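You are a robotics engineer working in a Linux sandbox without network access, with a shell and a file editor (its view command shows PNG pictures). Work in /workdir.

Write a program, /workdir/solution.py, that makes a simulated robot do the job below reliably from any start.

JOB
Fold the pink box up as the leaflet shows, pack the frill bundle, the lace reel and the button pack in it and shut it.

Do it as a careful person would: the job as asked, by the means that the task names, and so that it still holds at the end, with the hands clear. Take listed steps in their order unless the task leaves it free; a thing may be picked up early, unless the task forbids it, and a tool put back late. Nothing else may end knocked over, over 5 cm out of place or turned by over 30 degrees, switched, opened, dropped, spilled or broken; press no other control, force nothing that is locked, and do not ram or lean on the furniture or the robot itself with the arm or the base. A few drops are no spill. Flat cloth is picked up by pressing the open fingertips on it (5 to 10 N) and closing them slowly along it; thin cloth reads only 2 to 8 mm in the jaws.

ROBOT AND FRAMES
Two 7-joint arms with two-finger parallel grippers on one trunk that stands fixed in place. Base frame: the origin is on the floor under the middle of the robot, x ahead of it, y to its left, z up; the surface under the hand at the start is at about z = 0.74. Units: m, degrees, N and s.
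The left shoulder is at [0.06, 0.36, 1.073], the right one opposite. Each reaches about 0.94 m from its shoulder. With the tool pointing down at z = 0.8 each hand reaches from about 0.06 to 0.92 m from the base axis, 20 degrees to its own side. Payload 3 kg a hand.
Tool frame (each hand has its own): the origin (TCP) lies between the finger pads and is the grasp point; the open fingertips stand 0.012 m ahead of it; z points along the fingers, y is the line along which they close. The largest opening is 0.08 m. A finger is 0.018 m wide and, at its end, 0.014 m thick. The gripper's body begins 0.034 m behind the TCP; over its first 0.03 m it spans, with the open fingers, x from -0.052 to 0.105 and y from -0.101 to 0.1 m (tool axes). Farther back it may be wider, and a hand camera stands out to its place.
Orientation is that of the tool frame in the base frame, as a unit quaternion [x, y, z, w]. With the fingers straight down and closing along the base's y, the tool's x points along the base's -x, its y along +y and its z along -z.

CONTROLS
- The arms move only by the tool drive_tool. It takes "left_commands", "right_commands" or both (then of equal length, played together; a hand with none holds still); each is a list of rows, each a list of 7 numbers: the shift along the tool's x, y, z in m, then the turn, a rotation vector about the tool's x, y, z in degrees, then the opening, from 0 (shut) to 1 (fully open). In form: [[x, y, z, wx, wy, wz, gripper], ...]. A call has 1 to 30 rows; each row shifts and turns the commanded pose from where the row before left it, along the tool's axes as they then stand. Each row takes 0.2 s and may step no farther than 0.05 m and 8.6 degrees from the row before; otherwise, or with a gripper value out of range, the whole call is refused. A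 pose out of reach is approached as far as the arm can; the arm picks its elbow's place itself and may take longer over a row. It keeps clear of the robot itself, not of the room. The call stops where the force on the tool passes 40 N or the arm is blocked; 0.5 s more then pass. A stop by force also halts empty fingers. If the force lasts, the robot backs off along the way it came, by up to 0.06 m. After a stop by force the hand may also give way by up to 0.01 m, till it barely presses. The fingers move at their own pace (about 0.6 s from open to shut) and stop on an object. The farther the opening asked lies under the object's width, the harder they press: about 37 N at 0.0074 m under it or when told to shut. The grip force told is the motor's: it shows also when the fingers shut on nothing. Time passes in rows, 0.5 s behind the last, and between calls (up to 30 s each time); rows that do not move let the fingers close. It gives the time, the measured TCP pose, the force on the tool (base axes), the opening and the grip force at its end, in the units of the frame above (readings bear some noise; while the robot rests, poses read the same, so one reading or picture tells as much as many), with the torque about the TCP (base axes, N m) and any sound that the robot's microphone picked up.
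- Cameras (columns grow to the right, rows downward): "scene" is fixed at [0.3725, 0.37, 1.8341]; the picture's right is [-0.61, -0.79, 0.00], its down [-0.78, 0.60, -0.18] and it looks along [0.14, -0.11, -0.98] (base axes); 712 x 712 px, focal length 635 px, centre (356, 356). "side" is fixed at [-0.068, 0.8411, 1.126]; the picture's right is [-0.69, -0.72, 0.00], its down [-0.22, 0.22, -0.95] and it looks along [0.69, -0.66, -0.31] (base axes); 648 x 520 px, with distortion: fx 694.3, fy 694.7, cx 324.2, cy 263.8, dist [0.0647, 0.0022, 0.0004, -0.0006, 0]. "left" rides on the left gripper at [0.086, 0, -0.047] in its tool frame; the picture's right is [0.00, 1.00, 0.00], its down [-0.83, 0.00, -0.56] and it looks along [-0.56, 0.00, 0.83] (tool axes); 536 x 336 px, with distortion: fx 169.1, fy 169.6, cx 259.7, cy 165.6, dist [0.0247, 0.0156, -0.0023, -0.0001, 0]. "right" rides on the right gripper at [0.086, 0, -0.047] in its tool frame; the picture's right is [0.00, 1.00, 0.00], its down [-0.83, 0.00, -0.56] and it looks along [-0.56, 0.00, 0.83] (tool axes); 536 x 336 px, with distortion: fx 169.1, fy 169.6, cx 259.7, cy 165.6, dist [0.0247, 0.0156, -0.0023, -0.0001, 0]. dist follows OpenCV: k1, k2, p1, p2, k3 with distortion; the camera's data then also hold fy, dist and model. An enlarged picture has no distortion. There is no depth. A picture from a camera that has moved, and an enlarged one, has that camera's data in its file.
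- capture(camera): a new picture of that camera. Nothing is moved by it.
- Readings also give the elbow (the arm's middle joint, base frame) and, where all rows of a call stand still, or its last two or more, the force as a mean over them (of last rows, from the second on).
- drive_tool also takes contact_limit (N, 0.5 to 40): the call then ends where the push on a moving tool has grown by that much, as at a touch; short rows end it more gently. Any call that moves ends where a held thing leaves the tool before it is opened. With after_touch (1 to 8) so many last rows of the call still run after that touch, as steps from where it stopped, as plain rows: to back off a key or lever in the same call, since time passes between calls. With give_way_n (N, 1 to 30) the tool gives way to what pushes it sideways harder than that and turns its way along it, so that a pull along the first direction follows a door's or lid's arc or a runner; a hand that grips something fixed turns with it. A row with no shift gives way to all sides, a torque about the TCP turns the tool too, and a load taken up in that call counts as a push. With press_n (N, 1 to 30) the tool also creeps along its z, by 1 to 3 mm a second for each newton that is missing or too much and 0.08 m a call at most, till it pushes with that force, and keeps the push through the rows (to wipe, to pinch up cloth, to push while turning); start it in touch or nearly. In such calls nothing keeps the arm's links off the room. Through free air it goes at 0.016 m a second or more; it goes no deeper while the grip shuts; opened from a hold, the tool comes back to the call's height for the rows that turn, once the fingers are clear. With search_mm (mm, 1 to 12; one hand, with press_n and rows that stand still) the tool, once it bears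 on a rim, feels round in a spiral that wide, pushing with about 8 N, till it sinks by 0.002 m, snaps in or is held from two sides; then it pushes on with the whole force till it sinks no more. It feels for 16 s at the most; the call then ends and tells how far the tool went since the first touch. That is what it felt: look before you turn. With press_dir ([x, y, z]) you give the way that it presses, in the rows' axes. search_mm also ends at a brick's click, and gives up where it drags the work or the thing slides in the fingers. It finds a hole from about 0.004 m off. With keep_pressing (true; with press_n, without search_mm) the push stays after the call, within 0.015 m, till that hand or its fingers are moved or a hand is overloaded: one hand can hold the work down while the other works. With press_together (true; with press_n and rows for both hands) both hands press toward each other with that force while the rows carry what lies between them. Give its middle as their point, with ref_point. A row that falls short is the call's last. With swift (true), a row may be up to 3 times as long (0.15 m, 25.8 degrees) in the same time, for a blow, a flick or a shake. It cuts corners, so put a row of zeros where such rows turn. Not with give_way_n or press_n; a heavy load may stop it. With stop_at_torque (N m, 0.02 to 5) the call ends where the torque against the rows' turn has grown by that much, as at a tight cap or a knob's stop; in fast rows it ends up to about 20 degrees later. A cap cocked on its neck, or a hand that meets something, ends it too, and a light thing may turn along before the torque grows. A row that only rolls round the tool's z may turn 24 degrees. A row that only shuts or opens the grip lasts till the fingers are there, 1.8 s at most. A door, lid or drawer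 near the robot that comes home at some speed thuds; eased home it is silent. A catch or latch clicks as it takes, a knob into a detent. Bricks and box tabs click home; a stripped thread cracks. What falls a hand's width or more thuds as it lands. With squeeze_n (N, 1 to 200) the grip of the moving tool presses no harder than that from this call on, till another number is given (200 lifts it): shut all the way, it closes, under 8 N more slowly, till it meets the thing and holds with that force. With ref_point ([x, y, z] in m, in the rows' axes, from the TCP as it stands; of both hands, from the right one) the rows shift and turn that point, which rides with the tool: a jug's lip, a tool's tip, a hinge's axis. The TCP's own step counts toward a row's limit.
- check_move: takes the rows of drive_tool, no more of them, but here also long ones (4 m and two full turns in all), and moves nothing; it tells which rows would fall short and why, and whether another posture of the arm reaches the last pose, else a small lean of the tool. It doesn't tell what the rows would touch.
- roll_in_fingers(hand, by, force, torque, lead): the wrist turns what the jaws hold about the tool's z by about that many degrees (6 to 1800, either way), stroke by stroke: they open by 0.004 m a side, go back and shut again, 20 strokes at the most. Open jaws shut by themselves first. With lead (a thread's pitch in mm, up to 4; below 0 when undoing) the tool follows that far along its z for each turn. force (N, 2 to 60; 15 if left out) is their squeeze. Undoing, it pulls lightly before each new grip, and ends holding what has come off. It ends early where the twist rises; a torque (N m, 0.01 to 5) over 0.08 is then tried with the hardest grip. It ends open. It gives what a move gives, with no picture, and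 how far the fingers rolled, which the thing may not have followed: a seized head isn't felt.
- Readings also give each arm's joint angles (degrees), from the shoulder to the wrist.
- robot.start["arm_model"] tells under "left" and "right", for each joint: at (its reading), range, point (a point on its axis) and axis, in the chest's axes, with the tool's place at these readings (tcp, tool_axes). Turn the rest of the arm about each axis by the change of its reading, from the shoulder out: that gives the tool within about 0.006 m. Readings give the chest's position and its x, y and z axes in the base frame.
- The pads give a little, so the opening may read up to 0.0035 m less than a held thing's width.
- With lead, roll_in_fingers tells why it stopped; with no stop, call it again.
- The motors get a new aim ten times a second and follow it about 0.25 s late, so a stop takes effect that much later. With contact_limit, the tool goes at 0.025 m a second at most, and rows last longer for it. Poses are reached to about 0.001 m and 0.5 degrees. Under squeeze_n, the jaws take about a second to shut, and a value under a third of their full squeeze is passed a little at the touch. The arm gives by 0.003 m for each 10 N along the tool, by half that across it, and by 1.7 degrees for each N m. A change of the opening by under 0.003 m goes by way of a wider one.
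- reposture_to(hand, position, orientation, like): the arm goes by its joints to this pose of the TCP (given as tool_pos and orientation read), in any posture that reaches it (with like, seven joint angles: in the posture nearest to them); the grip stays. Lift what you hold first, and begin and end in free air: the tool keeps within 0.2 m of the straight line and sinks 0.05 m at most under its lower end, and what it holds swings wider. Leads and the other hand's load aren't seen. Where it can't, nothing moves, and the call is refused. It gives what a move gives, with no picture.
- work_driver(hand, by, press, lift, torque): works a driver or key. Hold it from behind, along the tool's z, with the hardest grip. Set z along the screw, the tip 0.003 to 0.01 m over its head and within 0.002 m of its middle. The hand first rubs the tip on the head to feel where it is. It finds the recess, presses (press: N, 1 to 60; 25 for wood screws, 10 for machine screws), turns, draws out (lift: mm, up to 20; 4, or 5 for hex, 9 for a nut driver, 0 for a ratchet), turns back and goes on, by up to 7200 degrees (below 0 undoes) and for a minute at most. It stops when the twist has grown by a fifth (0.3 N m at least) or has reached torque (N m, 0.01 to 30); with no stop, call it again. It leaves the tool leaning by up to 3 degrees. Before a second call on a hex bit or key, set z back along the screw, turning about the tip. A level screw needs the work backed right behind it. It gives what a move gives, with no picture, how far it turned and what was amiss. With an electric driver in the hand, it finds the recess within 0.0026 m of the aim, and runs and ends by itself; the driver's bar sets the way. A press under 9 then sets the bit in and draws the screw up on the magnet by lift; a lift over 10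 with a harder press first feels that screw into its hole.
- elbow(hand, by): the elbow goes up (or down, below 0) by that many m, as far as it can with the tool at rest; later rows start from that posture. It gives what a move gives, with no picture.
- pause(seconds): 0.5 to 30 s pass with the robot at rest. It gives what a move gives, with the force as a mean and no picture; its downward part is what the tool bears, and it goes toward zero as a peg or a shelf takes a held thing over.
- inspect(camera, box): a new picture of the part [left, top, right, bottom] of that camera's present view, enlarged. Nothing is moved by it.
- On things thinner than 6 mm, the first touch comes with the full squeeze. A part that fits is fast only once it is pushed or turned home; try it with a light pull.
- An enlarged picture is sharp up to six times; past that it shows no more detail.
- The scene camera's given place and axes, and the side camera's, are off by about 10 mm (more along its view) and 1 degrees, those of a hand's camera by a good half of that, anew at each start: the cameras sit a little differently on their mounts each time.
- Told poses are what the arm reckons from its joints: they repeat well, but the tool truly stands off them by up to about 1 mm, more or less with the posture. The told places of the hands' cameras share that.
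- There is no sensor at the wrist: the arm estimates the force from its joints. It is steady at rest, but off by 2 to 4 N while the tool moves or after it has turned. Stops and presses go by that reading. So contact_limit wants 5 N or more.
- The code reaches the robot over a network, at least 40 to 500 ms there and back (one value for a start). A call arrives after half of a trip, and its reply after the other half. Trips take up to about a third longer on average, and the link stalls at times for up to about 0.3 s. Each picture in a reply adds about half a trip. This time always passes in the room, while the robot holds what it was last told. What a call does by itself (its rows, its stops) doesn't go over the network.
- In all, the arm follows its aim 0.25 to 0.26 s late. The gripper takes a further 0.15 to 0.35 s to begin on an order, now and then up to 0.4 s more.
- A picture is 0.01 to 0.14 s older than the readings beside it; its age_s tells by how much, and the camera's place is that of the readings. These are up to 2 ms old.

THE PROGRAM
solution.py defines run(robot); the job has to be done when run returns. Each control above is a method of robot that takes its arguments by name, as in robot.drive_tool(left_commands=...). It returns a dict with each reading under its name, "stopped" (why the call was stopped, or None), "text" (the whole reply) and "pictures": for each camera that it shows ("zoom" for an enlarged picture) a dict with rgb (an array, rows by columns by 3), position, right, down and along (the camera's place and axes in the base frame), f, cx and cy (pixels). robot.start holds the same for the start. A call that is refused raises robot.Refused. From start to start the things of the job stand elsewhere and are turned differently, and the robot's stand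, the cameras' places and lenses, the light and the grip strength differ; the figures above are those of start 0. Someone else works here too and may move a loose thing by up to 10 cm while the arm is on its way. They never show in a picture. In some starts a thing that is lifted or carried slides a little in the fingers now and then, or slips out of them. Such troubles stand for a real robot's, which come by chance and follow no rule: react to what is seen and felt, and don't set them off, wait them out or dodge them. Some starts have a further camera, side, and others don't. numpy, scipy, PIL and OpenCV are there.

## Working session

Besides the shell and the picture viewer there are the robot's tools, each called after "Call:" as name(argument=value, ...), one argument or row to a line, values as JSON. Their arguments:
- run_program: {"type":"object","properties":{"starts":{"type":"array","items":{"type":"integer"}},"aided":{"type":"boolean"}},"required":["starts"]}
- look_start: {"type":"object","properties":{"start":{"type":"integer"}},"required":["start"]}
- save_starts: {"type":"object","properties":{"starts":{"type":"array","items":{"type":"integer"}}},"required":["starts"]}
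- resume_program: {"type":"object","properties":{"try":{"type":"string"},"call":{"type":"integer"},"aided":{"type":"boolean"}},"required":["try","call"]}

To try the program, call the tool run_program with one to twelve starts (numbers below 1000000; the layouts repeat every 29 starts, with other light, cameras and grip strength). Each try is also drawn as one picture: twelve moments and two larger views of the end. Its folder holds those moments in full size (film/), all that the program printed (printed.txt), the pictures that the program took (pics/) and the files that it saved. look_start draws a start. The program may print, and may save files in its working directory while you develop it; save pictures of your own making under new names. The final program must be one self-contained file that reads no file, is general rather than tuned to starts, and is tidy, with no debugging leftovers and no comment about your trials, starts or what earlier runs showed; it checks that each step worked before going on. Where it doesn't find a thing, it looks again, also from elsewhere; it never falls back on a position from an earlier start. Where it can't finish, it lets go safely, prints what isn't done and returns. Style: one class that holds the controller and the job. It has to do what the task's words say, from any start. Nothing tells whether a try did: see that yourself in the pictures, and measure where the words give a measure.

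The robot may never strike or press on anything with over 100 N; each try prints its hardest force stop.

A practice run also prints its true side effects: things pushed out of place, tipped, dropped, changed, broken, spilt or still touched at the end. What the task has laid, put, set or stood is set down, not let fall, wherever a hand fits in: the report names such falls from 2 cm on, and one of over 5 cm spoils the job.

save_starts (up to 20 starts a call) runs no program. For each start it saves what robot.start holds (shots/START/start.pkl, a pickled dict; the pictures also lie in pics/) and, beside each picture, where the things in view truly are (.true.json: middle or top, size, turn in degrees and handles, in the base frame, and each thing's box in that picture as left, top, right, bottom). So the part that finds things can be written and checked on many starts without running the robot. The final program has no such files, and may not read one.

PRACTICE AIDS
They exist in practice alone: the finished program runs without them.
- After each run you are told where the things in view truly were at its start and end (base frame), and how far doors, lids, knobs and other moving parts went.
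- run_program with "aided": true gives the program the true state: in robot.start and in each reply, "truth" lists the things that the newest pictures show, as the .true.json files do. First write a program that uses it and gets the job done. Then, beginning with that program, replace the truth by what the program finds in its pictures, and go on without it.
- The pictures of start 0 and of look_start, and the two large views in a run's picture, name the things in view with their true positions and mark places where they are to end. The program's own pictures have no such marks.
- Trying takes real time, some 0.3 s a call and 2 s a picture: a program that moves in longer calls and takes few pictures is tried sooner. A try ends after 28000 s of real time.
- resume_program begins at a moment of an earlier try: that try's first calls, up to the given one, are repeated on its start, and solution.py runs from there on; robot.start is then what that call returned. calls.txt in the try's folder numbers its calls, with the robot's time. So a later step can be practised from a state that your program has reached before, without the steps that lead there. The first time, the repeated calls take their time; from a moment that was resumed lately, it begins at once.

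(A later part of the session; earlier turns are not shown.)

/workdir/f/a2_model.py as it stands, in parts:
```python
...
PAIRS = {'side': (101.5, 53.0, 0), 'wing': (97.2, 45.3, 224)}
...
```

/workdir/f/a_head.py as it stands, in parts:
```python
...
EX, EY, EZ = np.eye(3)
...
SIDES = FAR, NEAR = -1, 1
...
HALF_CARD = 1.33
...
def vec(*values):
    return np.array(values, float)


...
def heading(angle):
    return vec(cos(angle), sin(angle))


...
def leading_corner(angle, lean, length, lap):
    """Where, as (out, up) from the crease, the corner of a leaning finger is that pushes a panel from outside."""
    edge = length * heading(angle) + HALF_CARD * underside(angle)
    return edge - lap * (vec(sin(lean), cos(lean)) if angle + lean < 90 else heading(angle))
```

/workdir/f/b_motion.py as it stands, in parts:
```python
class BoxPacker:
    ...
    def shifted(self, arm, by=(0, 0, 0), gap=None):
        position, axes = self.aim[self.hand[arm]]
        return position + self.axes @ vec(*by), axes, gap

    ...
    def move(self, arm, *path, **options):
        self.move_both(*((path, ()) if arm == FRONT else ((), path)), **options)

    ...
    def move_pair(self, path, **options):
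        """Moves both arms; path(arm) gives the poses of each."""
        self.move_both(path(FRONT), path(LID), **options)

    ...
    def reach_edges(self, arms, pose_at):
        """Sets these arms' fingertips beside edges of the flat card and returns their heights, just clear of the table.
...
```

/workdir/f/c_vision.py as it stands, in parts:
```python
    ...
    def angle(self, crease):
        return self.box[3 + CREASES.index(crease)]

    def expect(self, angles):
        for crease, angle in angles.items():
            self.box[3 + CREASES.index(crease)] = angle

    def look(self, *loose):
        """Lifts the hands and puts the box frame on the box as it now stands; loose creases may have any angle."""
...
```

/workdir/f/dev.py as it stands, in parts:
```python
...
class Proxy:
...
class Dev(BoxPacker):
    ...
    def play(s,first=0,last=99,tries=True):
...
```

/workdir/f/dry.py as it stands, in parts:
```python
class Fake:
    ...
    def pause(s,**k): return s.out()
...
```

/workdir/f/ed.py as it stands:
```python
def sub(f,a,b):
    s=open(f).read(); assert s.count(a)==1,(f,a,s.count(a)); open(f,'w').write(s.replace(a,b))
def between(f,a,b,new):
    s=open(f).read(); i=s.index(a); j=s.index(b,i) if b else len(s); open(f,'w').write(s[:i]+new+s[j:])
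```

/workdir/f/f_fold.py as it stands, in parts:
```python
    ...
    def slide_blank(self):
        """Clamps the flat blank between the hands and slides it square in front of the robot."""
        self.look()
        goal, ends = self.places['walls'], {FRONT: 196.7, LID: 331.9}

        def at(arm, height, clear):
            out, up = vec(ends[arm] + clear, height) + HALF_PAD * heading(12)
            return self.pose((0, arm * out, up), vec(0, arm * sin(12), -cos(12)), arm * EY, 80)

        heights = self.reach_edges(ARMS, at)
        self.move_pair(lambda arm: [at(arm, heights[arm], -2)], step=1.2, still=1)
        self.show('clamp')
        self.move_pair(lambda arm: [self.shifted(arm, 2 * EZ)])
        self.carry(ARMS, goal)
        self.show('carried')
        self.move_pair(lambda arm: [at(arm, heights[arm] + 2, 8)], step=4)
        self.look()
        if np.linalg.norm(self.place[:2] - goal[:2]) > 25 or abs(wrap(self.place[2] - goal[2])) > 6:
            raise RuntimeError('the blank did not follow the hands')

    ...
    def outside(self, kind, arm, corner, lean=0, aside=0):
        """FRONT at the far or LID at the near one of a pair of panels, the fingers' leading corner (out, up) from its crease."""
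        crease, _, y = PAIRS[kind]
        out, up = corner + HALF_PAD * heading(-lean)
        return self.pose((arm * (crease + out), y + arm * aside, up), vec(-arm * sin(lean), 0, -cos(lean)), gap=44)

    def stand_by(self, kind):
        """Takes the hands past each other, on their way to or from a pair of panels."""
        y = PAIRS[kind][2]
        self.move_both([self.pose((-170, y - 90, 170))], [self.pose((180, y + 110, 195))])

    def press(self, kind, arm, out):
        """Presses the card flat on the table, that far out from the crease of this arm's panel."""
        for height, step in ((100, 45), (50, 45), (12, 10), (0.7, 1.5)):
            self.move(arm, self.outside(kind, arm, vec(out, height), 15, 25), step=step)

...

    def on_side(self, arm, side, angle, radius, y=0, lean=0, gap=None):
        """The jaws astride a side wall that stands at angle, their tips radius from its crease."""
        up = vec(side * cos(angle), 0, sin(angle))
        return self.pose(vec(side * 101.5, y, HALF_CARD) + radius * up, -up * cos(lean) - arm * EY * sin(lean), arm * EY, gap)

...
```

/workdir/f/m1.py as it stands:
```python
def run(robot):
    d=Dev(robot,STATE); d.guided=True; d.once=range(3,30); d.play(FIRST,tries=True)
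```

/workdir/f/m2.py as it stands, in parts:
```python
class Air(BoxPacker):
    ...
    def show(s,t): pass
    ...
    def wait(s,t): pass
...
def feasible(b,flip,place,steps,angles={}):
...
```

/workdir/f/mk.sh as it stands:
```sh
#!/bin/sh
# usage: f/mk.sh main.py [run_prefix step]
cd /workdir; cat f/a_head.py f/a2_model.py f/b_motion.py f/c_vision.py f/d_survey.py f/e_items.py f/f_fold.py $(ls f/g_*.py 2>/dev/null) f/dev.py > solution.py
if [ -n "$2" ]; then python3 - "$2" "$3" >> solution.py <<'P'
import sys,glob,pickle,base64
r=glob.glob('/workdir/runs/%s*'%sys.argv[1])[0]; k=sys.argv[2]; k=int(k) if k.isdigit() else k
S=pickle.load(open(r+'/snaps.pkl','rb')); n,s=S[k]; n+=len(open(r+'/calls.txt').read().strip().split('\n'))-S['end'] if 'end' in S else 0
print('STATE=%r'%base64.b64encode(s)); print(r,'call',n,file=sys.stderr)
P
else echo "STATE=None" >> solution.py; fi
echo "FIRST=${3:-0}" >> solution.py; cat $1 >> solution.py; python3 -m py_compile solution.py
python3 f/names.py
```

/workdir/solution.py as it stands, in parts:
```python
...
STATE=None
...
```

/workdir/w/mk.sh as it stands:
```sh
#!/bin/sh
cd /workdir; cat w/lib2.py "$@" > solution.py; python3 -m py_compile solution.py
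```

```bash
cd /workdir; f/mk.sh f/m1.py
```

```text
(no output)
```

Call:
run_program(
  starts=[9,15],
  aided=true,
)

```text
start 9: the program ran to its end; ended at 295 s after 150 calls; force stops 2, the hardest at 44 N; side effects: none; picture: runs/064_start9/film.png
truly, at the start (base frame, m): pink box middle [0.565, 0.156, 0.741], turned 149.0 degrees; frill bundle middle [0.526, 0.456, 0.75], turned -107.0 degrees; pink box inside top [0.564, 0.155, 0.743], turned 149.0 degrees; lace reel middle [0.509, -0.227, 0.75], turned 30.0 degrees; button pack middle [0.643, -0.34, 0.75], turned -81.0 degrees; pink box right front ear middle [0.512, 0.315, 0.741], turned to -0.0 degrees (shut 90.0, open 0.0); pink box right side middle [0.456, 0.223, 0.741], turned to 0.0 degrees (shut 90.0, open 0.0); pink box front wall middle [0.621, 0.249, 0.741], turned to -0.0 degrees (shut 90.0, open 0.0); pink box wall top middle [0.637, 0.274, 0.741], turned to -0.0 degrees (shut 90.0, open 0.0); pink box inner wall middle [0.652, 0.299, 0.741], turned to -0.0 degrees (shut 90.0, open 0.0); pink box left lid wing middle [0.554, -0.088, 0.741], turned to 0.0 degrees (shut 90.0, open 0.0); pink box right back ear middle [0.4, 0.131, 0.741], turned to 0.0 degrees (shut 90.0, open 0.0); pink box lid flap middle [0.404, -0.108, 0.741], turned to 0.0 degrees (shut 90.0, open 0.0); pink box lid middle [0.455, -0.024, 0.741], turned to -0.0 degrees (shut 90.0, open 0.0); pink box back wall middle [0.509, 0.064, 0.741], turned to -0.0 degrees (shut 90.0, open 0.0); pink box left back ear middle [0.618, -0.002, 0.741], turned to 0.0 degrees (shut 90.0, open 0.0)
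truly, at the end (base frame, m): pink box middle [0.503, 0.032, 0.742], turned -179.0 degrees; frill bundle middle [0.526, 0.456, 0.75], turned -107.0 degrees; pink box inside top [0.503, 0.03, 0.743], turned -179.0 degrees; lace reel middle [0.507, -0.38, 0.75], turned 26.0 degrees; button pack middle [0.605, -0.394, 0.75], turned -90.0 degrees; pink box inner wall middle [0.502, 0.2, 0.742], turned to 0.0 degrees (shut 90.0, open 0.0); pink box lid flap middle [0.507, -0.278, 0.742], turned to -0.0 degrees (shut 90.0, open 0.0); pink box lid middle [0.506, -0.179, 0.742], turned to 0.2 degrees (shut 90.0, open 0.0); pink box wall top middle [0.502, 0.17, 0.742], turned to 0.1 degrees (shut 90.0, open 0.0); pink box front wall middle [0.502, 0.14, 0.742], turned to -0.1 degrees (shut 90.0, open 0.0); pink box left front ear middle [0.624, 0.141, 0.759], turned to 0.2 degrees (shut 90.0, open 0.0); pink box left lid wing middle [0.623, -0.181, 0.742], turned to 0.0 degrees (shut 90.0, open 0.0); pink box right lid wing middle [0.388, -0.184, 0.742], turned to 0.0 degrees (shut 90.0, open 0.0); pink box back wall middle [0.505, -0.076, 0.742], turned to -0.2 degrees (shut 90.0, open 0.0); pink box right front ear middle [0.374, 0.138, 0.741], turned to 0.6 degrees (shut 90.0, open 0.0); pink box left back ear middle [0.626, -0.074, 0.759], turned to 0.9 degrees (shut 90.0, open 0.0)
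truly, parts that move: pink box right front ear turns from 90 (shut) to 0 (open) degrees: -0 at the start, -0.1 to 0.7 on the way, 0.6 at the end; pink box right side turns from 90 (shut) to 0 (open) degrees: 0 at the start, -4.2 to 1.2 on the way, -1.3 at the end; pink box front wall turns from 90 (shut) to 0 (open) degrees: -0 at the start, -0.7 to 5.8 on the way, -0.1 at the end; pink box wall top turns from 90 (shut) to 0 (open) degrees: -0 at the start, -0 to 4.6 on the way, 0.1 at the end; pink box inner wall turns from 90 (shut) to 0 (open) degrees: -0 at the start, -0 to 4.2 on the way, 0 at the end; pink box left lid wing turns from 90 (shut) to 0 (open) degrees: 0 at the start, 0 to 0 on the way, 0 at the end; pink box right back ear turns from 90 (shut) to 0 (open) degrees: 0 at the start, 0 to 1.6 on the way, 1.3 at the end; pink box lid flap turns from 90 (shut) to 0 (open) degrees: 0 at the start, -0.1 to 0 on the way, -0 at the end
0 prepar; 1 clear_;   STOP 25: F(0,-130,110) F(0,-1,0) g80.0 L(-230,482,42) F(0,-3,-1) g0.0  |1,0 y0 t0
    []
stopped in row 7 (right hand): the held thing left the tool; the commanded pose is now the measured one; trying again.
2 slide_;   felt [((3.3), (1.0)), ((3.5), (1.1))]
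  clamp: F(1,-205,3) F(4,-5,-2) g80.0 L(0,341,3) F(1,5,1) g79.5  |1,-1 y0 t0
  STOP 77: F(-67,-264,6) F(1,-4,-0) g80.0 L(86,260,4) F(1,5,5) g79.8  |-8,-69 y-16 t0
    []
stopped in row 12 (right hand): the force on the tool passed its limit at 42 N (the readings are from after the stop); the commanded pose is now the measured one; trying again.
  felt [((3.5), (0.6)), ((3.4), (1.2))]
  clamp: F(1,-205,3) F(2,-5,-1) g80.0 L(0,340,3) F(-1,5,3) g79.5  |1,-1 y0 t0
  STOP 97: F(-18,-237,3) F(0,-3,-3) g80.0 L(56,304,5) F(-2,1,2) g79.5  |12,-34 y-7 t0
    []
stopped in row 9 (left hand): the force on the tool passed its limit at 44 N (the readings are from after the stop); the commanded pose is now the measured one; trying again.
  felt [((3.5), (1.9)), ((3.4), (1.0))]
  clamp: F(0,-205,3) F(0,-5,-1) g80.0 L(0,341,3) F(0,5,2) g79.5  |1,-1 y0 t0
  carried: F(-1,-205,6) F(2,-6,-3) g80.0 L(0,341,4) F(0,2,1) g79.5  |0,0 y0 t0
3 fold_u;   strayed 122 left [3.1 3.4 0.6] [-0.3 -0.   1.2]
  felt [((3.4), (0.8))]
  squeeze: F(-161,-2,3) F(-10,-2,-0) g44.2 L(80,24,6) F(3,6,20) g43.2  |2,-2 y0 t0
  64: F(-134,-2,45) F(-7,-5,5) g43.7 L(81,24,6) F(5,5,20) g43.2 sF=58 |3,-2 y1 t0
  25: F(-171,-1,34) F(-1,-3,-1) g44.0 L(125,25,2) F(1,7,12) g43.2 sF=30 sN=-4 |6,-2 y0 t11
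  154: F(-81,-2,20) F(-15,-1,3) g44.0 L(130,23,0) F(10,5,8) g43.5 sF=72 |17,-4 y0 t13
  end: F(-13,-190,200) F(0,-4,-1) g80.0 L(-8,262,199) F(-2,1,0) g79.5 sF=40 sN=-1 |2,-0 y0 t0
FAILED a side did not stay up
t 292.9 calls 150 bench [np.float64(515.0), np.float64(515.0)]  |2,-0 y0 t0

start 15: the program ran to its end; ended at 491 s after 258 calls; force stops 0; side effects: none; picture: runs/064_start15/film.png
truly, at the start (base frame, m): pink box middle [0.461, -0.08, 0.741], turned 24.0 degrees; frill bundle middle [0.507, 0.34, 0.75], turned 96.0 degrees; pink box inside top [0.461, -0.078, 0.743], turned 24.0 degrees; lace reel middle [0.499, -0.544, 0.75], turned -15.0 degrees; button pack middle [0.4, -0.47, 0.75], turned -50.0 degrees; box leaflet middle [0.815, -0.066, 0.873], turned -103.0 degrees; pink box right side middle [0.579, -0.028, 0.741], turned to 0.0 degrees (shut 90.0, open 0.0); pink box right front ear middle [0.622, -0.126, 0.741], turned to -0.0 degrees (shut 90.0, open 0.0); pink box right back ear middle [0.535, 0.071, 0.741], turned to 0.0 degrees (shut 90.0, open 0.0); pink box inner wall middle [0.53, -0.233, 0.741], turned to -0.0 degrees (shut 90.0, open 0.0); pink box left front ear middle [0.388, -0.23, 0.741], turned to -0.0 degrees (shut 90.0, open 0.0); pink box wall top middle [0.518, -0.206, 0.741], turned to -0.0 degrees (shut 90.0, open 0.0); pink box right lid wing middle [0.482, 0.164, 0.741], turned to 0.0 degrees (shut 90.0, open 0.0); pink box front wall middle [0.505, -0.179, 0.741], turned to -0.0 degrees (shut 90.0, open 0.0); pink box back wall middle [0.418, 0.019, 0.741], turned to -0.0 degrees (shut 90.0, open 0.0); yellow t-shirt middle [0.672, -0.544, 0.748], its own corners (two of the hem, then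 the upper outer ends) [[0.738, -0.423, 0.742], [0.731, -0.424, 0.756], [0.809, -0.524, 0.749], [0.819, -0.535, 0.75]], the middle of its top edge [0.576, -0.446, 0.763], 32% lying open
truly, at the end (base frame, m): pink box middle [0.484, -0.202, 0.741], turned -1.0 degrees; frill bundle middle [0.445, 0.411, 0.75], turned 90.0 degrees; pink box inside top [0.484, -0.2, 0.743], turned -1.0 degrees; lace reel middle [0.499, -0.544, 0.75], turned -15.0 degrees; button pack middle [0.4, -0.47, 0.75], turned -50.0 degrees; pink box lid flap middle [0.488, 0.092, 0.789], turned to 61.3 degrees (shut 90.0, open 0.0); pink box wall top middle [0.483, -0.281, 0.795], turned to 79.4 degrees (shut 90.0, open 0.0); pink box lid middle [0.487, 0.008, 0.759], turned to -2.0 degrees (shut 90.0, open 0.0); pink box left lid wing middle [0.389, 0.01, 0.78], turned to 88.5 degrees (shut 90.0, open 0.0); pink box right lid wing middle [0.585, 0.007, 0.78], turned to 86.1 degrees (shut 90.0, open 0.0); pink box front wall middle [0.483, -0.284, 0.768], turned to 89.6 degrees (shut 90.0, open 0.0); pink box inner wall middle [0.483, -0.277, 0.77], turned to 99.7 degrees (shut 90.0, open 0.0); pink box left front ear middle [0.41, -0.28, 0.769], turned to 89.6 degrees (shut 90.0, open 0.0); pink box right front ear middle [0.555, -0.282, 0.768], turned to 89.6 degrees (shut 90.0, open 0.0); pink box back wall middle [0.485, -0.094, 0.746], turned to 9.0 degrees (shut 90.0, open 0.0); pink box left back ear middle [0.412, -0.118, 0.769], turned to 81.3 degrees (shut 90.0, open 0.0)
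truly, parts that move: pink box right side turns from 90 (shut) to 0 (open) degrees: 0 at the start, 0 to 143.9 on the way, 90 at the end; pink box right front ear turns from 90 (shut) to 0 (open) degrees: -0 at the start, -17.1 to 142.3 on the way, 89.6 at the end; pink box right back ear turns from 90 (shut) to 0 (open) degrees: 0 at the start, -17.3 to 143 on the way, 81.9 at the end; pink box inner wall turns from 90 (shut) to 0 (open) degrees: -0 at the start, -0 to 112.1 on the way, 99.7 at the end; pink box left front ear turns from 90 (shut) to 0 (open) degrees: -0 at the start, -22.8 to 146.2 on the way, 89.6 at the end; pink box wall top turns from 90 (shut) to 0 (open) degrees: -0 at the start, -0 to 98 on the way, 79.4 at the end; pink box right lid wing turns from 90 (shut) to 0 (open) degrees: 0 at the start, -0.1 to 146.9 on the way, 86.1 at the end; pink box front wall turns from 90 (shut) to 0 (open) degrees: -0 at the start, -0 to 90.5 on the way, 89.6 at the end
0 prepar;   frill z368 0.59 e[-7.3 -3.5  0.8]
1 clear_; 2 slide_;   felt [((2.9), (0.6)), ((3.6), (1.1))]
  clamp: F(0,-205,2) F(3,0,-3) g80.0 L(-1,341,3) F(0,5,3) g80.0  |0,-1 y0 t0
  carried: F(1,-205,4) F(4,1,-4) g80.0 L(-1,341,5) F(-1,3,0) g80.0  |3,-0 y0 t0
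3 fold_u;   felt [((3.2), (1.4))]
  squeeze: F(-162,-1,3) F(-10,0,-2) g43.9 L(79,25,6) F(2,9,25) g43.9  |1,-0 y0 t0
  64: F(-135,-2,45) F(-6,0,5) g43.9 L(80,25,6) F(2,8,24) g43.9 sF=58 |2,-0 y0 t0
  25: F(-171,0,34) F(0,0,0) g43.9 L(124,25,6) F(0,8,25) g43.9 sF=30 |2,-1 y0 t0
  154: F(-80,0,24) F(-5,-2,15) g43.8 L(124,25,6) F(0,8,25) g43.9 sF=139 eFf=-4 eFb=-4 |2,-1 y0 t0
  end: F(-4,-188,200) F(3,2,-4) g80.0 L(-2,263,200) F(2,2,-0) g80.0 sF=84 |1,0 y0 t0
4 fold_u;   felt [((3.7), (1.3))]
  squeeze: F(-39,-25,5) F(-3,1,15) g44.1 L(160,1,1) F(6,5,3) g43.9  |-3,1 y0 t0
  64: F(-40,-25,5) F(-6,1,14) g43.9 L(133,1,45) F(9,5,11) g43.9 sN=57 |-5,0 y-0 t0
  25: F(-112,0,6) F(0,0,-1) g43.9 L(170,1,33) F(-4,5,2) g43.9 sN=29 |0,0 y-0 t0
  154: F(-114,-1,7) F(-8,0,-1) g43.9 L(78,-1,23) F(10,5,18) g43.9 sF=103 sN=141 eNf=-6 eNb=-6 |-5,-1 y-0 t0
  end: F(-2,-190,200) F(4,2,-2) g80.0 L(0,261,200) F(0,0,1) g80.0 sF=84 sN=85 eNf=-8 eNb=-9 |0,0 y0 t0
5 fold_e; 6 fold_e; 7 fold_e; 8 fold_e; 9 roll_f; 10 fold_b; 11 fold_u;   felt [((3.0), (0.6))]
  squeeze: F(-148,223,2) F(-7,1,-1) g43.9 L(75,250,4) F(2,4,21) g43.9 fw=90 wt=79 iw=100 bw=8 fl=62 sF=90 eFf=90 eFb=82 sN=89 eNf=90 eNb=81 |2,2 y0 t9
  64: F(-127,223,37) F(-8,-4,3) g44.1 L(75,249,4) F(3,5,21) g43.9 wF=56 |4,1 y-0 t8
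  25: F(-160,224,30) F(1,-1,-1) g43.9 L(120,249,4) F(3,4,18) g43.9 wF=28 |4,1 y-0 t7
  154: F(-78,224,15) F(-1,0,5) g43.9 L(120,249,4) F(3,5,18) g43.9 wF=146 |4,-0 y-0 t7
  end: F(-4,-189,200) F(3,3,-4) g80.0 L(-3,263,200) F(1,1,-1) g80.0 wF=86 |0,1 y0 t0
12 fold_u;   felt [((2.3), (0.1))]
  squeeze: F(-35,199,5) F(0,-3,11) g43.9 L(149,225,0) F(10,6,4) g44.1  |-4,2 y0 t7
  64: F(-36,199,5) F(-6,0,8) g43.9 L(126,225,36) F(11,4,14) g43.9 wN=56 |-5,2 y0 t7
  25: F(-108,225,6) F(0,2,1) g43.9 L(159,225,30) F(-2,3,4) g43.9 bw=6 wN=29 |-3,1 y0 t0
  154: F(-110,224,7) F(-4,1,-0) g44.1 L(78,224,13) F(4,4,4) g43.9 wN=150 |-7,-1 y-0 t8
  end: F(5,-189,200) F(4,3,-2) g80.0 L(4,263,200) F(0,2,-1) g80.0 bw=9 wN=88 |1,1 y0 t0
t 490.7 calls 258 bench [np.float64(480.0), np.float64(480.0)]  |1,1 y0 t0
```

```bash
cd /workdir/f; cat > e.py <<'E'
from ed import *
between('f_fold.py','    def press(self','    def on_side(','''    def press(self, kind, arm, inset):
        """Presses the base or the lid flat on the table, that far in from the crease on this arm's side."""
        for height, step in ((100, 45), (50, 45), (12, 10), (0.7, 1.5)):
            self.move(arm, self.outside(kind, arm, vec(-inset, height), 15, 25), step=step)

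    def lift_panel(self, kind, arm):
        """Lifts a flat side wall or wing by its edge, till there is room for the fingers under it."""
        def at(angle, radius, rise=0):
            corner = radius * heading(angle) + (0, rise)
            return self.outside(kind, arm, corner, np.interp(corner[1], (8, 38), (0, 15)))

        width = PAIRS[kind][1]
        height = self.reach_edges([arm], lambda _, height, clear: at(0, width + clear, height))[arm]
        self.move(arm, at(0, width - 6, height), step=1.5)
        self.show('squeeze')
        self.move(arm, *(at(angle, width - 6, height) for angle in range(8, 65, 8)))
        self.wait(3)
        self.move(arm, at(52, width - 2), at(40, width + 4), at(28, width + 12), step=15)

    def fold_up(self, kind, arm):
        """Bends a side wall or wing so far that it springs back upright, the far one of a pair first.

        The other hand presses the box down, or stops it at the foot of the panel that is up already.
        """
        panel, width = (kind, arm), PAIRS[kind][1]

        def at(angle, clear=0, rise=0):
            lean = np.interp(angle, (60, 135), (0, 25))
            return self.outside(kind, arm, leading_corner(angle, lean, width, 14) + (clear, HALF_CARD + rise), lean)

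        self.stand_by(kind)
        self.press(kind, -arm, 45 if arm == FAR else 75)
        if self.angle(panel) < 22:
            self.lift_panel(kind, arm)
        else:
            self.move(arm, at(25, 18, 80), at(25, 18, 25))
        if arm == NEAR:
            self.move(FAR, self.shifted(FAR, (0, 0, 90)), step=20)
            self.move(FAR, *(self.outside(kind, FAR, corner, 20) for corner in ((28, 100), (28, 25))))
            self.move(FAR, *(self.outside(kind, FAR, corner, 20) for corner in ((12, 9), (2, 9))), step=5)
        self.move(arm, at(25, 14), *map(at, np.linspace(28, 154, 22)), step=8)
        self.show('154')
        self.wait(6)
        self.move(arm, *map(at, np.linspace(144, 64, 9)), step=12)
        self.move_pair(lambda each: [self.shifted(each, (each * 6, 0, 12)), self.shifted(each, (each * 15, 0, 100))], step=20)
        self.stand_by(kind)
        self.expect({panel: 88})
        self.look(*((kind, side) for side in SIDES))
        self.show('end')
        if self.angle(panel) < 76:
            raise RuntimeError(f'a {kind} did not stay up')

''')
sub('f_fold.py','self.shifted(arm, 2 * EZ)])','self.shifted(arm, 5 * EZ)], step=2)')
sub('f_fold.py','self.move_pair(lambda arm: [at(arm, heights[arm] + 2, 8)], step=4)','self.move_pair(lambda arm: [at(arm, heights[arm] + 5, 8)], step=4)')
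E
python3 e.py
cat air.py > m2.py; cat >> m2.py <<'E'
def run(robot):
    p=Proxy(robot); p.start=p.pause(seconds=0.5); b=Air(p)
    for flip in (0,1):
      for bench in (430,480,515):
        out=[]
        for kind,y in (('side',30),('wing',max(200,bench-295))):
            out.append(feasible(b,flip,(bench,y),[('fold_up',kind,FRONT),('fold_up',kind,LID)]))
        print(flip,bench,out)
E
cd ..; f/mk.sh f/m2.py
```

```text
(no output)
```

Call:
resume_program(
  try="056_start9",
  call=1,
)

```text
start 9: the program ran to its end; ended at 1146 s after 512 calls; force stops 0; side effects: none; picture: runs/065_start9/film.png
truly, at the start (base frame, m): pink box middle [0.565, 0.156, 0.741], turned 149.0 degrees; frill bundle middle [0.526, 0.456, 0.75], turned -107.0 degrees; pink box inside top [0.564, 0.155, 0.743], turned 149.0 degrees; lace reel middle [0.509, -0.227, 0.75], turned 30.0 degrees; button pack middle [0.643, -0.34, 0.75], turned -81.0 degrees; pink box right front ear middle [0.512, 0.315, 0.741], turned to -0.0 degrees (shut 90.0, open 0.0); pink box right side middle [0.456, 0.223, 0.741], turned to 0.0 degrees (shut 90.0, open 0.0); pink box front wall middle [0.621, 0.249, 0.741], turned to -0.0 degrees (shut 90.0, open 0.0); pink box wall top middle [0.637, 0.274, 0.741], turned to -0.0 degrees (shut 90.0, open 0.0); pink box inner wall middle [0.652, 0.299, 0.741], turned to -0.0 degrees (shut 90.0, open 0.0); pink box left lid wing middle [0.554, -0.088, 0.741], turned to 0.0 degrees (shut 90.0, open 0.0); pink box right back ear middle [0.4, 0.131, 0.741], turned to 0.0 degrees (shut 90.0, open 0.0); pink box lid flap middle [0.404, -0.108, 0.741], turned to 0.0 degrees (shut 90.0, open 0.0); pink box lid middle [0.455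, -0.024, 0.741], turned to -0.0 degrees (shut 90.0, open 0.0); pink box back wall middle [0.509, 0.064, 0.741], turned to -0.0 degrees (shut 90.0, open 0.0); pink box left back ear middle [0.618, -0.002, 0.741], turned to 0.0 degrees (shut 90.0, open 0.0)
truly, at the end (base frame, m): pink box middle [0.565, 0.156, 0.741], turned 149.0 degrees; frill bundle middle [0.526, 0.456, 0.75], turned -107.0 degrees; pink box inside top [0.564, 0.155, 0.743], turned 149.0 degrees; lace reel middle [0.509, -0.227, 0.75], turned 30.0 degrees; button pack middle [0.643, -0.34, 0.75], turned -81.0 degrees; pink box back wall middle [0.509, 0.064, 0.741], turned to -0.0 degrees (shut 90.0, open 0.0); pink box lid middle [0.455, -0.024, 0.741], turned to -0.0 degrees (shut 90.0, open 0.0); pink box left back ear middle [0.618, -0.002, 0.741], turned to 0.0 degrees (shut 90.0, open 0.0); pink box left lid wing middle [0.554, -0.088, 0.741], turned to 0.0 degrees (shut 90.0, open 0.0); pink box right back ear middle [0.4, 0.131, 0.741], turned to 0.0 degrees (shut 90.0, open 0.0); pink box right lid wing middle [0.353, 0.034, 0.741], turned to 0.0 degrees (shut 90.0, open 0.0); pink box left side middle [0.674, 0.09, 0.741], turned to 0.0 degrees (shut 90.0, open 0.0); pink box lid flap middle [0.404, -0.108, 0.741], turned to 0.0 degrees (shut 90.0, open 0.0); pink box right side middle [0.456, 0.223, 0.741], turned to 0.0 degrees (shut 90.0, open 0.0); pink box front wall middle [0.621, 0.249, 0.741], turned to -0.0 degrees (shut 90.0, open 0.0); pink box left front ear middle [0.73, 0.181, 0.741], turned to -0.0 degrees (shut 90.0, open 0.0)
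truly, parts that move: pink box right front ear turns from 90 (shut) to 0 (open) degrees: -0 at the start, -0 to -0 on the way, -0 at the end; pink box right side turns from 90 (shut) to 0 (open) degrees: 0 at the start, 0 to 0 on the way, 0 at the end; pink box front wall turns from 90 (shut) to 0 (open) degrees: -0 at the start, -0 to -0 on the way, -0 at the end; pink box wall top turns from 90 (shut) to 0 (open) degrees: -0 at the start, -0 to -0 on the way, -0 at the end; pink box inner wall turns from 90 (shut) to 0 (open) degrees: -0 at the start, -0 to -0 on the way, -0 at the end; pink box left lid wing turns from 90 (shut) to 0 (open) degrees: 0 at the start, 0 to 0 on the way, 0 at the end; pink box right back ear turns from 90 (shut) to 0 (open) degrees: 0 at the start, 0 to 0 on the way, 0 at the end; pink box lid flap turns from 90 (shut) to 0 (open) degrees: 0 at the start, 0 to 0 on the way, 0 at the end
0 430 ['.', '.']
0 480 ['.', '.']
0 515 ['.', '.']
1 430 ['.', '.']
1 480 ['.', '.']
1 515 ['.', '.']
```

```bash
cd /workdir/w; cat close.py close2.py close3.py; ls
```

```text
U=lambda a:V(cos(a),sin(a)); N=lambda a:V(sin(a),-cos(a))
def fold(b,l): return V(81.5,1.33)+53.2*U(b)+153*U(b+l)
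def rear(d,c,lean,G,X=20):
    c=c+(14+G/2)*V(cos(lean),-sin(lean))
    return d.P((X,c[0],c[1]),V(0,-sin(lean),-cos(lean)),EX,G)
def on_flap(d,b,l,G,r=20,out=0,dz=0,f=58):
    a=b+l+f
    return rear(d,fold(b,l)+r*U(a)+1.33*N(a)+V(out,dz),np.interp(b+l,[40,105],[25,10]),G)
def hold_front(d):
    d.go(F=[wall_grip(d,120,36,X=-40),wall_grip(d,70,X=-40)]); d.go(F=[wall_grip(d,30,X=-40)],step=20); d.go('hold',F=[d.here('F',g=0)])
def raise_back(d,look):
    d.truebox(); hold_front(d)
    d.go(L=[on_flap(d,0,0,0,20,14,120),on_flap(d,0,0,0,20,14)],step=30); d.go(L=[on_flap(d,0,0,0,20,3)],step=5)
    d.go('raise',L=[on_flap(d,b,min(b/2,16),0) for b in np.linspace(3,90,20)]); look(); d.wait(6)
    d.go('back',L=[on_flap(d,b,l,0) for b,l in ((80,10),(70,5),(60,0),(50,0),(40,0))])
def close(d,look):
    G=68
    d.go(L=[on_flap(d,38,0,G)],still=4)
    d.go('upright',L=[on_flap(d,b,l,G,10) for b,l in ((50,0),(60,4),(70,8),(80,12),(90,18))],step=15)
    d.go(F=[d.here('F',g=30)]); d.go(F=[d.here('F',(0,0,35)),d.P((-20,-200,130),DN,EX),tuck(d,-150,120)])
    def on_fold(l):
        K=fold(90,l); return rear(d,V(K[0]-9,K[1]+1.5+max(0,9*np.tan(np.radians(32-l)))),0,G)
    d.go('down',L=[on_fold(l) for l in range(24,61,4)],step=12); look()
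    def on_lid(s,al,lean):
        c=V(81.5,54.53)+s*U(180-al)+1.33*N(180-al)
        return rear(d,c+14*V(-cos(lean),sin(lean)),lean,G)
    def straddle(al):
        B=V(83.3,42); p=V(81.5,54.53)+1.33*N(180-al); u=U(180-al); q=p-B
        s=-q@u+np.sqrt((q@u)**2-q@q+G*G); v=p+s*u-B
        return on_lid(s,al,np.degrees(np.arctan2(v[1],-v[0])))
    lead=lambda s,lean:rear(d,V(81.5,54.53)+s*U(150)+1.33*N(150),lean,G)
    d.go('slide',L=[lead(148,4)]+[lead(s,np.interp(s,[70,140],[29,6])) for s in range(140,69,-10)]+[straddle(30)],step=10,turn=4); look()
    d.go(F=[tuck(d,-105,104)],step=20)
    d.go('tuck',F=[tuck(d,y,z) for y,z in ((-88,102),(-80,94),(-72,87),(-64,82))],step=5); look()
    seq=((27,-64,75),(24,-64,68),(21,-65,66),(18,-67,66),(16,-68,66),(13.5,-69,66))
    d.go('enter',L=[straddle(a) for a,_,_ in seq],F=[tuck(d,y,z) for _,y,z in seq]); look()
    d.go(F=[tuck(d,-80,68),tuck(d,-150,120)],step=15)
    d.go('shut',L=[straddle(a) for a in (10,7,4,1,-1.5)]); d.wait(8,'held')
    d.go('off',L=[d.here('L',(0,5,3)),d.here('L',(0,20,100))],step=10); look()
    d.wait(30,'30s')
def tuck(d,y,z,lean=25): return d.P((0,y-9*cos(lean),z-9*sin(lean)),V(0,sin(lean),-cos(lean)),-EY,60)
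XL=-10
def tuck(d,y,z,lean=35,g=70): return d.P((0,y-9*cos(lean),z-9*sin(lean)),V(0,sin(lean),-cos(lean)),-EY,g)
def press_top(d):
    d.go(F=[tuck(d,-100,140),tuck(d,-66,75)],step=30); d.go('top',F=[tuck(d,-66,60)],step=2)
def rear(d,c,lean,G,X=XL):
    c=c+(14+G/2)*V(cos(lean),-sin(lean))
    return d.P((X,c[0],c[1]),V(0,-sin(lean),-cos(lean)),EX,G)
def raise_back(d,look):
    d.truebox(); press_top(d)
    d.go(L=[on_flap(d,0,0,0,20,70,120),on_flap(d,0,0,0,20,30)],step=30); d.go(L=[on_flap(d,0,0,0,20,3)],step=8)
    d.go('raise',L=[on_flap(d,b,min(b/2,12),0) for b in np.linspace(3,88,20)]); look(); d.wait(6)
    print(d.last['left_joint angles'],d.last['right_joint angles'])
    d.go('back',L=[on_flap(d,b,l,0) for b,l in ((80,10),(70,5),(60,0),(50,0),(40,0))]+[on_flap(d,40,0,0,20,50)])
    d.truebox()
def close(d,look):
    G=68
    def on_back(b,l,s=128,out=0):
        c=V(81.5,1.33)+53.2*U(b)+s*U(b+l)+(1.33+out)*N(b+l)
        return rear(d,c,np.interp(180-b-l,[30,50,90,135],[20,28,40,58]),np.interp(b,[55,80],[0,G]))
    d.go(L=[on_back(42,0,out=40),on_back(42,0,out=10)],step=25)
    d.go('upright',L=[on_back(b,l) for b,l in ((48,0),(54,1),(60,3),(66,5),(72,8),(78,11),(84,15),(88,20),(90,26),(90,32))],step=15); look()
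    d.go('stop',F=[tuck(d,-66,66),tuck(d,-83,55),tuck(d,-83,44)],step=6)
    d.go('down',L=[on_back(90,l) for l in range(36,58,3)],step=12); look()
    d.go(F=[tuck(d,-115,50)],L=[on_back(90,60),on_back(90,63)],step=12)
    def on_lid(s,al,lean):
        c=V(81.5,54.53)+s*U(180-al)+1.33*N(180-al)
        return rear(d,c+14*V(-cos(lean),sin(lean)),lean,G)
    def straddle(al):
        B=V(83.3,42); p=V(81.5,54.53)+1.33*N(180-al); u=U(180-al); q=p-B
        s=-q@u+np.sqrt((q@u)**2-q@q+G*G); v=p+s*u-B
        return on_lid(s,al,np.degrees(np.arctan2(v[1],-v[0])))
    lead=lambda s,lean:rear(d,V(81.5,54.53)+s*U(153)+1.33*N(153),lean,G)
    d.go('slide',L=[lead(s,np.interp(s,[70,128],[26,20])) for s in np.linspace(118,70,6)]+[straddle(27)],step=10,turn=4); look()
    d.go(F=[tuck(d,-115,100),tuck(d,-100,104)],step=20)
    d.go('tuck',F=[tuck(d,y,z) for y,z in ((-88,100),(-80,94),(-72,88),(-64,82))],step=5); look()
    seq=((24,-64,75),(21,-65,71),(18,-66,69),(16,-67,69),(13.5,-68,69))
    d.go('enter',L=[straddle(a) for a,_,_ in seq],F=[tuck(d,y,z) for _,y,z in seq]); look()
    d.go(F=[tuck(d,-80,71),tuck(d,-150,120)],step=15)
    d.go('shut',L=[straddle(a) for a in (10,7,4,1,-1.5)]); d.wait(8,'held')
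    d.go('off',L=[d.here('L',(0,5,3)),d.here('L',(0,20,100))],step=10); look()
    d.wait(30,'30s')
def close(d,look):
    G=68
    def jaws(c,lean,g,at):
        c=c+at*V(cos(lean),-sin(lean))
        return d.P((XL,c[0],c[1]),V(0,-sin(lean),-cos(lean)),EX,g)
    def vee(b,l,out=0):
        a=b+l; g=np.interp(a,[50,100],[72,50])
        return jaws(fold(b,l)-28*U(a)+(1.33+out)*N(a),min(58,150-a),g,-g/2)
    d.go(L=[vee(42,0,50),vee(42,0,10)],step=25)
    d.go('upright',L=[vee(b,l) for b,l in ((48,0),(54,1),(60,3),(66,5),(72,8),(78,11),(84,14),(88,17),(90,22))],step=15); look()
    d.go('free',F=[tuck(d,-66,72),tuck(d,-130,100),tuck(d,-230,130)],step=35)
    d.go('down',L=[vee(90,l) for l in np.linspace(26,68,11)],step=12); look()
    lid=lambda s,al=22,dy=0:V(81.5+dy,54.53)+s*U(180-al)+1.33*N(180-al)
    def straddle(al,dy=8):
        B=V(83.3+dy,42); p=lid(0,al,dy); u=U(180-al); q=p-B
        s=-q@u+np.sqrt((q@u)**2-q@q+G*G); v=p+s*u-B
        return jaws(B,np.degrees(np.arctan2(v[1],-v[0])),G,-G/2)
    d.go('lean',L=[jaws(lid(125),22,50,-25),jaws(lid(111),40,50,-39)],step=10,turn=6)
    d.go('back',L=[jaws(lid(60),40,50,-39)],step=10)
    d.go('swap',L=[jaws(lid(60),22,50,-39),jaws(lid(138),18,50,39)],step=10,turn=4)
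    d.go('slide',L=[jaws(lid(74),18,G,G/2+14),straddle(21)],step=10,turn=4); look()
    T=lambda y,z:tuck(d,y+8,z)
    d.go(F=[T(-130,102)],step=20)
    d.go('tuck',F=[T(y,z) for y,z in ((-100,102),(-88,95),(-78,86),(-66,80))],step=5); look()
    seq=((19,-66,76),(17,-67,72),(15,-67,69),(13,-68,69),(11,-69,69))
    d.go('enter',L=[straddle(a) for a,_,_ in seq],F=[T(y,z) for _,y,z in seq]); look()
    d.go('away',F=[T(-85,72),T(-110,110)],step=15)
    d.go('shut',L=[straddle(a) for a in (8,5,2,0)])
    d.go(F=[T(-45,100),T(-45,75)],step=15); d.go('press',F=[T(-45,63)],step=3); d.wait(8,'held')
    d.go('off',L=[d.here('L',(0,5,3)),d.here('L',(0,20,100))],step=10)
    d.go('off',F=[T(-45,80),T(-100,150)],step=15); look()
    d.wait(30,'30s')
blank.png
close.py
close2.py
close3.py
e1.py
e10.py
e11.py
e12.py
e13.py
e14.py
e15.py
e16.py
e17.py
e2.py
e3.py
e4.py
e5.py
e6.py
e7.py
e8.py
e9.py
flap.py
front.py
geo.py
leaf.png
lib.py
lib2.py
lid.py
m0.png
m1.png
m2.png
mk.sh
mont.py
rect.npy
rect.png
rect.py
top.py
v.png
v.py
```

```bash
cd /workdir; f/mk.sh f/m1.py
```

```text
(no output)
```

Call:
run_program(
  starts=[9],
  aided=true,
)

```text
start 9: the program ran to its end; ended at 179 s after 84 calls; force stops 0; side effects: none; picture: runs/066_start9/film.png
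truly, at the start (base frame, m): pink box middle [0.565, 0.156, 0.741], turned 149.0 degrees; frill bundle middle [0.526, 0.456, 0.75], turned -107.0 degrees; pink box inside top [0.564, 0.155, 0.743], turned 149.0 degrees; lace reel middle [0.509, -0.227, 0.75], turned 30.0 degrees; button pack middle [0.643, -0.34, 0.75], turned -81.0 degrees; pink box right front ear middle [0.512, 0.315, 0.741], turned to -0.0 degrees (shut 90.0, open 0.0); pink box right side middle [0.456, 0.223, 0.741], turned to 0.0 degrees (shut 90.0, open 0.0); pink box front wall middle [0.621, 0.249, 0.741], turned to -0.0 degrees (shut 90.0, open 0.0); pink box wall top middle [0.637, 0.274, 0.741], turned to -0.0 degrees (shut 90.0, open 0.0); pink box inner wall middle [0.652, 0.299, 0.741], turned to -0.0 degrees (shut 90.0, open 0.0); pink box left lid wing middle [0.554, -0.088, 0.741], turned to 0.0 degrees (shut 90.0, open 0.0); pink box right back ear middle [0.4, 0.131, 0.741], turned to 0.0 degrees (shut 90.0, open 0.0); pink box lid flap middle [0.404, -0.108, 0.741], turned to 0.0 degrees (shut 90.0, open 0.0); pink box lid middle [0.455, -0.024, 0.741], turned to -0.0 degrees (shut 90.0, open 0.0); pink box back wall middle [0.509, 0.064, 0.741], turned to -0.0 degrees (shut 90.0, open 0.0); pink box left back ear middle [0.618, -0.002, 0.741], turned to 0.0 degrees (shut 90.0, open 0.0)
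truly, at the end (base frame, m): pink box middle [0.514, 0.032, 0.741], turned -180.0 degrees; frill bundle middle [0.526, 0.456, 0.75], turned -107.0 degrees; pink box inside top [0.514, 0.03, 0.743], turned -180.0 degrees; lace reel middle [0.51, -0.38, 0.75], turned 30.0 degrees; button pack middle [0.605, -0.394, 0.75], turned -90.0 degrees; pink box inner wall middle [0.513, 0.199, 0.743], turned to 1.2 degrees (shut 90.0, open 0.0); pink box lid flap middle [0.515, -0.278, 0.742], turned to 1.2 degrees (shut 90.0, open 0.0); pink box wall top middle [0.513, 0.17, 0.742], turned to 1.2 degrees (shut 90.0, open 0.0); pink box lid middle [0.514, -0.179, 0.742], turned to -0.0 degrees (shut 90.0, open 0.0); pink box front wall middle [0.513, 0.14, 0.742], turned to 0.3 degrees (shut 90.0, open 0.0); pink box left lid wing middle [0.632, -0.182, 0.742], turned to 0.0 degrees (shut 90.0, open 0.0); pink box right lid wing middle [0.397, -0.183, 0.742], turned to 0.0 degrees (shut 90.0, open 0.0); pink box left front ear middle [0.641, 0.14, 0.747], turned to 0.0 degrees (shut 90.0, open 0.0); pink box back wall middle [0.514, -0.076, 0.742], turned to 0.0 degrees (shut 90.0, open 0.0); pink box right front ear middle [0.385, 0.139, 0.742], turned to 0.0 degrees (shut 90.0, open 0.0); pink box left back ear middle [0.641, -0.075, 0.747], turned to 0.3 degrees (shut 90.0, open 0.0)
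truly, parts that move: pink box right front ear turns from 90 (shut) to 0 (open) degrees: -0 at the start, -0 to 0.1 on the way, 0 at the end; pink box right side turns from 90 (shut) to 0 (open) degrees: 0 at the start, 0 to 0.2 on the way, 0.2 at the end; pink box front wall turns from 90 (shut) to 0 (open) degrees: -0 at the start, -0 to 1.4 on the way, 0.3 at the end; pink box wall top turns from 90 (shut) to 0 (open) degrees: -0 at the start, -0 to 1.7 on the way, 1.2 at the end; pink box inner wall turns from 90 (shut) to 0 (open) degrees: -0 at the start, -0 to 2 on the way, 1.2 at the end; pink box left lid wing turns from 90 (shut) to 0 (open) degrees: 0 at the start, 0 to 0 on the way, 0 at the end; pink box right back ear turns from 90 (shut) to 0 (open) degrees: 0 at the start, 0 to 0.3 on the way, 0.3 at the end; pink box lid flap turns from 90 (shut) to 0 (open) degrees: 0 at the start, -0.1 to 2.5 on the way, 1.2 at the end
0 prepar; 1 clear_; 2 slide_;   felt [((3.4), (1.3)), ((3.3), (0.5))]
  clamp: F(0,-205,3) F(2,-3,-1) g80.0 L(0,341,2) F(-1,5,-0) g80.0  |0,-0 y0 t0
  carried: F(0,-205,8) F(2,-5,0) g80.0 L(1,340,7) F(2,3,-1) g80.0 fl=2 |0,-1 y0 t0
3 fold_u;   felt [((3.4), (1.3))]
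  squeeze: F(-161,-1,3) F(-10,1,-1) g44.0 L(66,24,6) F(5,7,19) g43.7  |3,-2 y1 t0
  154: F(-75,0,16) F(-1,-1,-1) g44.0 L(66,24,6) F(4,5,19) g43.7 sF=11 |3,-2 y1 t0
  end: F(-1,-189,200) F(1,-2,0) g80.0 L(1,261,200) F(1,1,-1) g80.0  |1,-1 y0 t0
FAILED a side did not stay up
t 177.3 calls 84 bench [np.float64(515.0), np.float64(515.0)]  |1,-1 y0 t0
```

```bash
cd /workdir; cat > f/m2.py <<'E'
class D(Dev):
    def move(s,arm,*path,**o):
        if len(path) in (8,3) and arm==FRONT:
            for p in path: super().move(arm,p,**o); s.show('.')
        else: super().move(arm,*path,**o)
def run(robot):
    d=D(robot,STATE); d.guided=True; d.play(3,4,tries=False)
E
f/mk.sh f/m2.py 066_start9 3; cat runs/066_start9/calls.txt | sed -n '60,84p' | cut -c1-150
```

```text
60 120.2 s drive_tool
61 120.7 s capture
62 121.3 s capture
63 125.1 s drive_tool
64 126.8 s drive_tool
65 128.2 s drive_tool
66 129.9 s drive_tool
67 132.5 s drive_tool
68 134.4 s drive_tool
69 136.1 s drive_tool
70 138.3 s drive_tool
71 140.7 s drive_tool
72 142.6 s drive_tool
73 145.6 s drive_tool
74 148.1 s drive_tool
75 152.1 s pause
76 153.6 s drive_tool
77 159.8 s drive_tool
78 166.7 s pause
79 169.5 s drive_tool
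80 171.6 s drive_tool
81 173.4 s drive_tool
82 177.3 s drive_tool
83 177.8 s capture
84 178.4 s capture/workdir/runs/066_start9 call 62
```

Call:
resume_program(
  try="066_start9",
  call=62,
  aided=true,
)

```text
start 9: the program ran to its end; ended at 187 s after 31 calls; force stops 0; side effects: none; picture: runs/067_start9/film.png
truly, at the start (base frame, m): pink box middle [0.565, 0.156, 0.741], turned 149.0 degrees; frill bundle middle [0.526, 0.456, 0.75], turned -107.0 degrees; pink box inside top [0.564, 0.155, 0.743], turned 149.0 degrees; lace reel middle [0.509, -0.227, 0.75], turned 30.0 degrees; button pack middle [0.643, -0.34, 0.75], turned -81.0 degrees; pink box right front ear middle [0.512, 0.315, 0.741], turned to -0.0 degrees (shut 90.0, open 0.0); pink box right side middle [0.456, 0.223, 0.741], turned to 0.0 degrees (shut 90.0, open 0.0); pink box front wall middle [0.621, 0.249, 0.741], turned to -0.0 degrees (shut 90.0, open 0.0); pink box wall top middle [0.637, 0.274, 0.741], turned to -0.0 degrees (shut 90.0, open 0.0); pink box inner wall middle [0.652, 0.299, 0.741], turned to -0.0 degrees (shut 90.0, open 0.0); pink box left lid wing middle [0.554, -0.088, 0.741], turned to 0.0 degrees (shut 90.0, open 0.0); pink box right back ear middle [0.4, 0.131, 0.741], turned to 0.0 degrees (shut 90.0, open 0.0); pink box lid flap middle [0.404, -0.108, 0.741], turned to 0.0 degrees (shut 90.0, open 0.0); pink box lid middle [0.455, -0.024, 0.741], turned to -0.0 degrees (shut 90.0, open 0.0); pink box back wall middle [0.509, 0.064, 0.741], turned to -0.0 degrees (shut 90.0, open 0.0); pink box left back ear middle [0.618, -0.002, 0.741], turned to 0.0 degrees (shut 90.0, open 0.0)
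truly, at the end (base frame, m): pink box middle [0.514, 0.032, 0.742], turned -180.0 degrees; frill bundle middle [0.526, 0.456, 0.75], turned -107.0 degrees; pink box inside top [0.514, 0.03, 0.743], turned -180.0 degrees; lace reel middle [0.51, -0.38, 0.75], turned 30.0 degrees; button pack middle [0.605, -0.394, 0.75], turned -90.0 degrees; pink box inner wall middle [0.513, 0.199, 0.743], turned to 1.2 degrees (shut 90.0, open 0.0); pink box lid flap middle [0.515, -0.278, 0.742], turned to 1.2 degrees (shut 90.0, open 0.0); pink box lid middle [0.515, -0.18, 0.741], turned to 0.0 degrees (shut 90.0, open 0.0); pink box wall top middle [0.513, 0.17, 0.742], turned to 1.2 degrees (shut 90.0, open 0.0); pink box front wall middle [0.513, 0.14, 0.742], turned to 0.3 degrees (shut 90.0, open 0.0); pink box left lid wing middle [0.632, -0.182, 0.742], turned to 0.0 degrees (shut 90.0, open 0.0); pink box right lid wing middle [0.397, -0.183, 0.742], turned to 0.0 degrees (shut 90.0, open 0.0); pink box left front ear middle [0.641, 0.14, 0.743], turned to 0.0 degrees (shut 90.0, open 0.0); pink box back wall middle [0.514, -0.077, 0.742], turned to -0.0 degrees (shut 90.0, open 0.0); pink box right front ear middle [0.385, 0.139, 0.742], turned to 0.1 degrees (shut 90.0, open 0.0); pink box left back ear middle [0.642, -0.075, 0.743], turned to 0.3 degrees (shut 90.0, open 0.0)
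truly, parts that move: pink box right front ear turns from 90 (shut) to 0 (open) degrees: -0 at the start, -0 to 0.1 on the way, 0.1 at the end; pink box right side turns from 90 (shut) to 0 (open) degrees: 0 at the start, 0 to 0.2 on the way, 0.2 at the end; pink box front wall turns from 90 (shut) to 0 (open) degrees: -0 at the start, -0 to 1.4 on the way, 0.3 at the end; pink box wall top turns from 90 (shut) to 0 (open) degrees: -0 at the start, -0 to 1.7 on the way, 1.2 at the end; pink box inner wall turns from 90 (shut) to 0 (open) degrees: -0 at the start, -0 to 2 on the way, 1.2 at the end; pink box left lid wing turns from 90 (shut) to 0 (open) degrees: 0 at the start, 0 to 0 on the way, 0 at the end; pink box right back ear turns from 90 (shut) to 0 (open) degrees: 0 at the start, 0 to 0.3 on the way, 0.3 at the end; pink box lid flap turns from 90 (shut) to 0 (open) degrees: 0 at the start, -0.1 to 2.5 on the way, 1.2 at the end
3 fold_u;   felt [((3.4), (2.2))]
  squeeze: F(-162,0,3) F(-8,-1,-0) g44.0 L(66,25,6) F(5,7,19) g43.7  |2,-1 y0 t0
  .: F(-161,-2,9) F(-11,1,-2) g44.0 L(66,25,6) F(6,6,18) g43.7 sF=8 |2,-2 y1 t0
  .: F(-159,-1,15) F(-11,0,-1) g44.0 L(66,25,6) F(5,6,19) g43.7 sF=14 |3,-2 y1 t0
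  .: F(-153,1,20) F(0,-2,-1) g44.0 L(66,25,6) F(4,7,17) g43.7 sF=3 |3,-2 y1 t0
  .: F(-150,0,25) F(-1,-2,-1) g44.0 L(66,25,6) F(5,7,19) g43.7  |3,-2 y1 t0
  .: F(-146,0,30) F(2,-2,-0) g44.0 L(66,25,6) F(4,7,19) g43.7  |3,-2 y1 t0
  .: F(-142,0,34) F(0,-3,0) g44.0 L(66,25,6) F(4,7,19) g43.7  |3,-2 y1 t0
  .: F(-137,0,38) F(1,-2,-1) g44.0 L(66,24,6) F(4,7,18) g43.7  |3,-2 y1 t0
  .: F(-131,0,42) F(0,-1,-1) g44.0 L(66,24,6) F(4,6,18) g43.7  |3,-2 y1 t0
  .: F(-141,0,37) F(-1,-1,-0) g44.0 L(66,24,6) F(4,6,19) g43.7  |3,-2 y1 t0
  .: F(-153,1,35) F(0,-1,-0) g44.0 L(66,24,6) F(5,6,18) g43.7  |3,-2 y1 t0
  .: F(-168,0,29) F(-1,0,1) g44.0 L(66,24,6) F(5,5,19) g43.7  |3,-2 y1 t0
  154: F(-75,0,16) F(0,-1,-1) g44.0 L(66,24,6) F(4,6,18) g43.7  |2,-2 y1 t0
  end: F(-1,-188,200) F(1,-2,-2) g80.0 L(0,261,200) F(2,0,-1) g80.0  |2,-1 y0 t0
FAILED a side did not stay up
t 185.6 calls 31 bench [np.float64(515.0), np.float64(515.0)]  |2,-1 y0 t0
```

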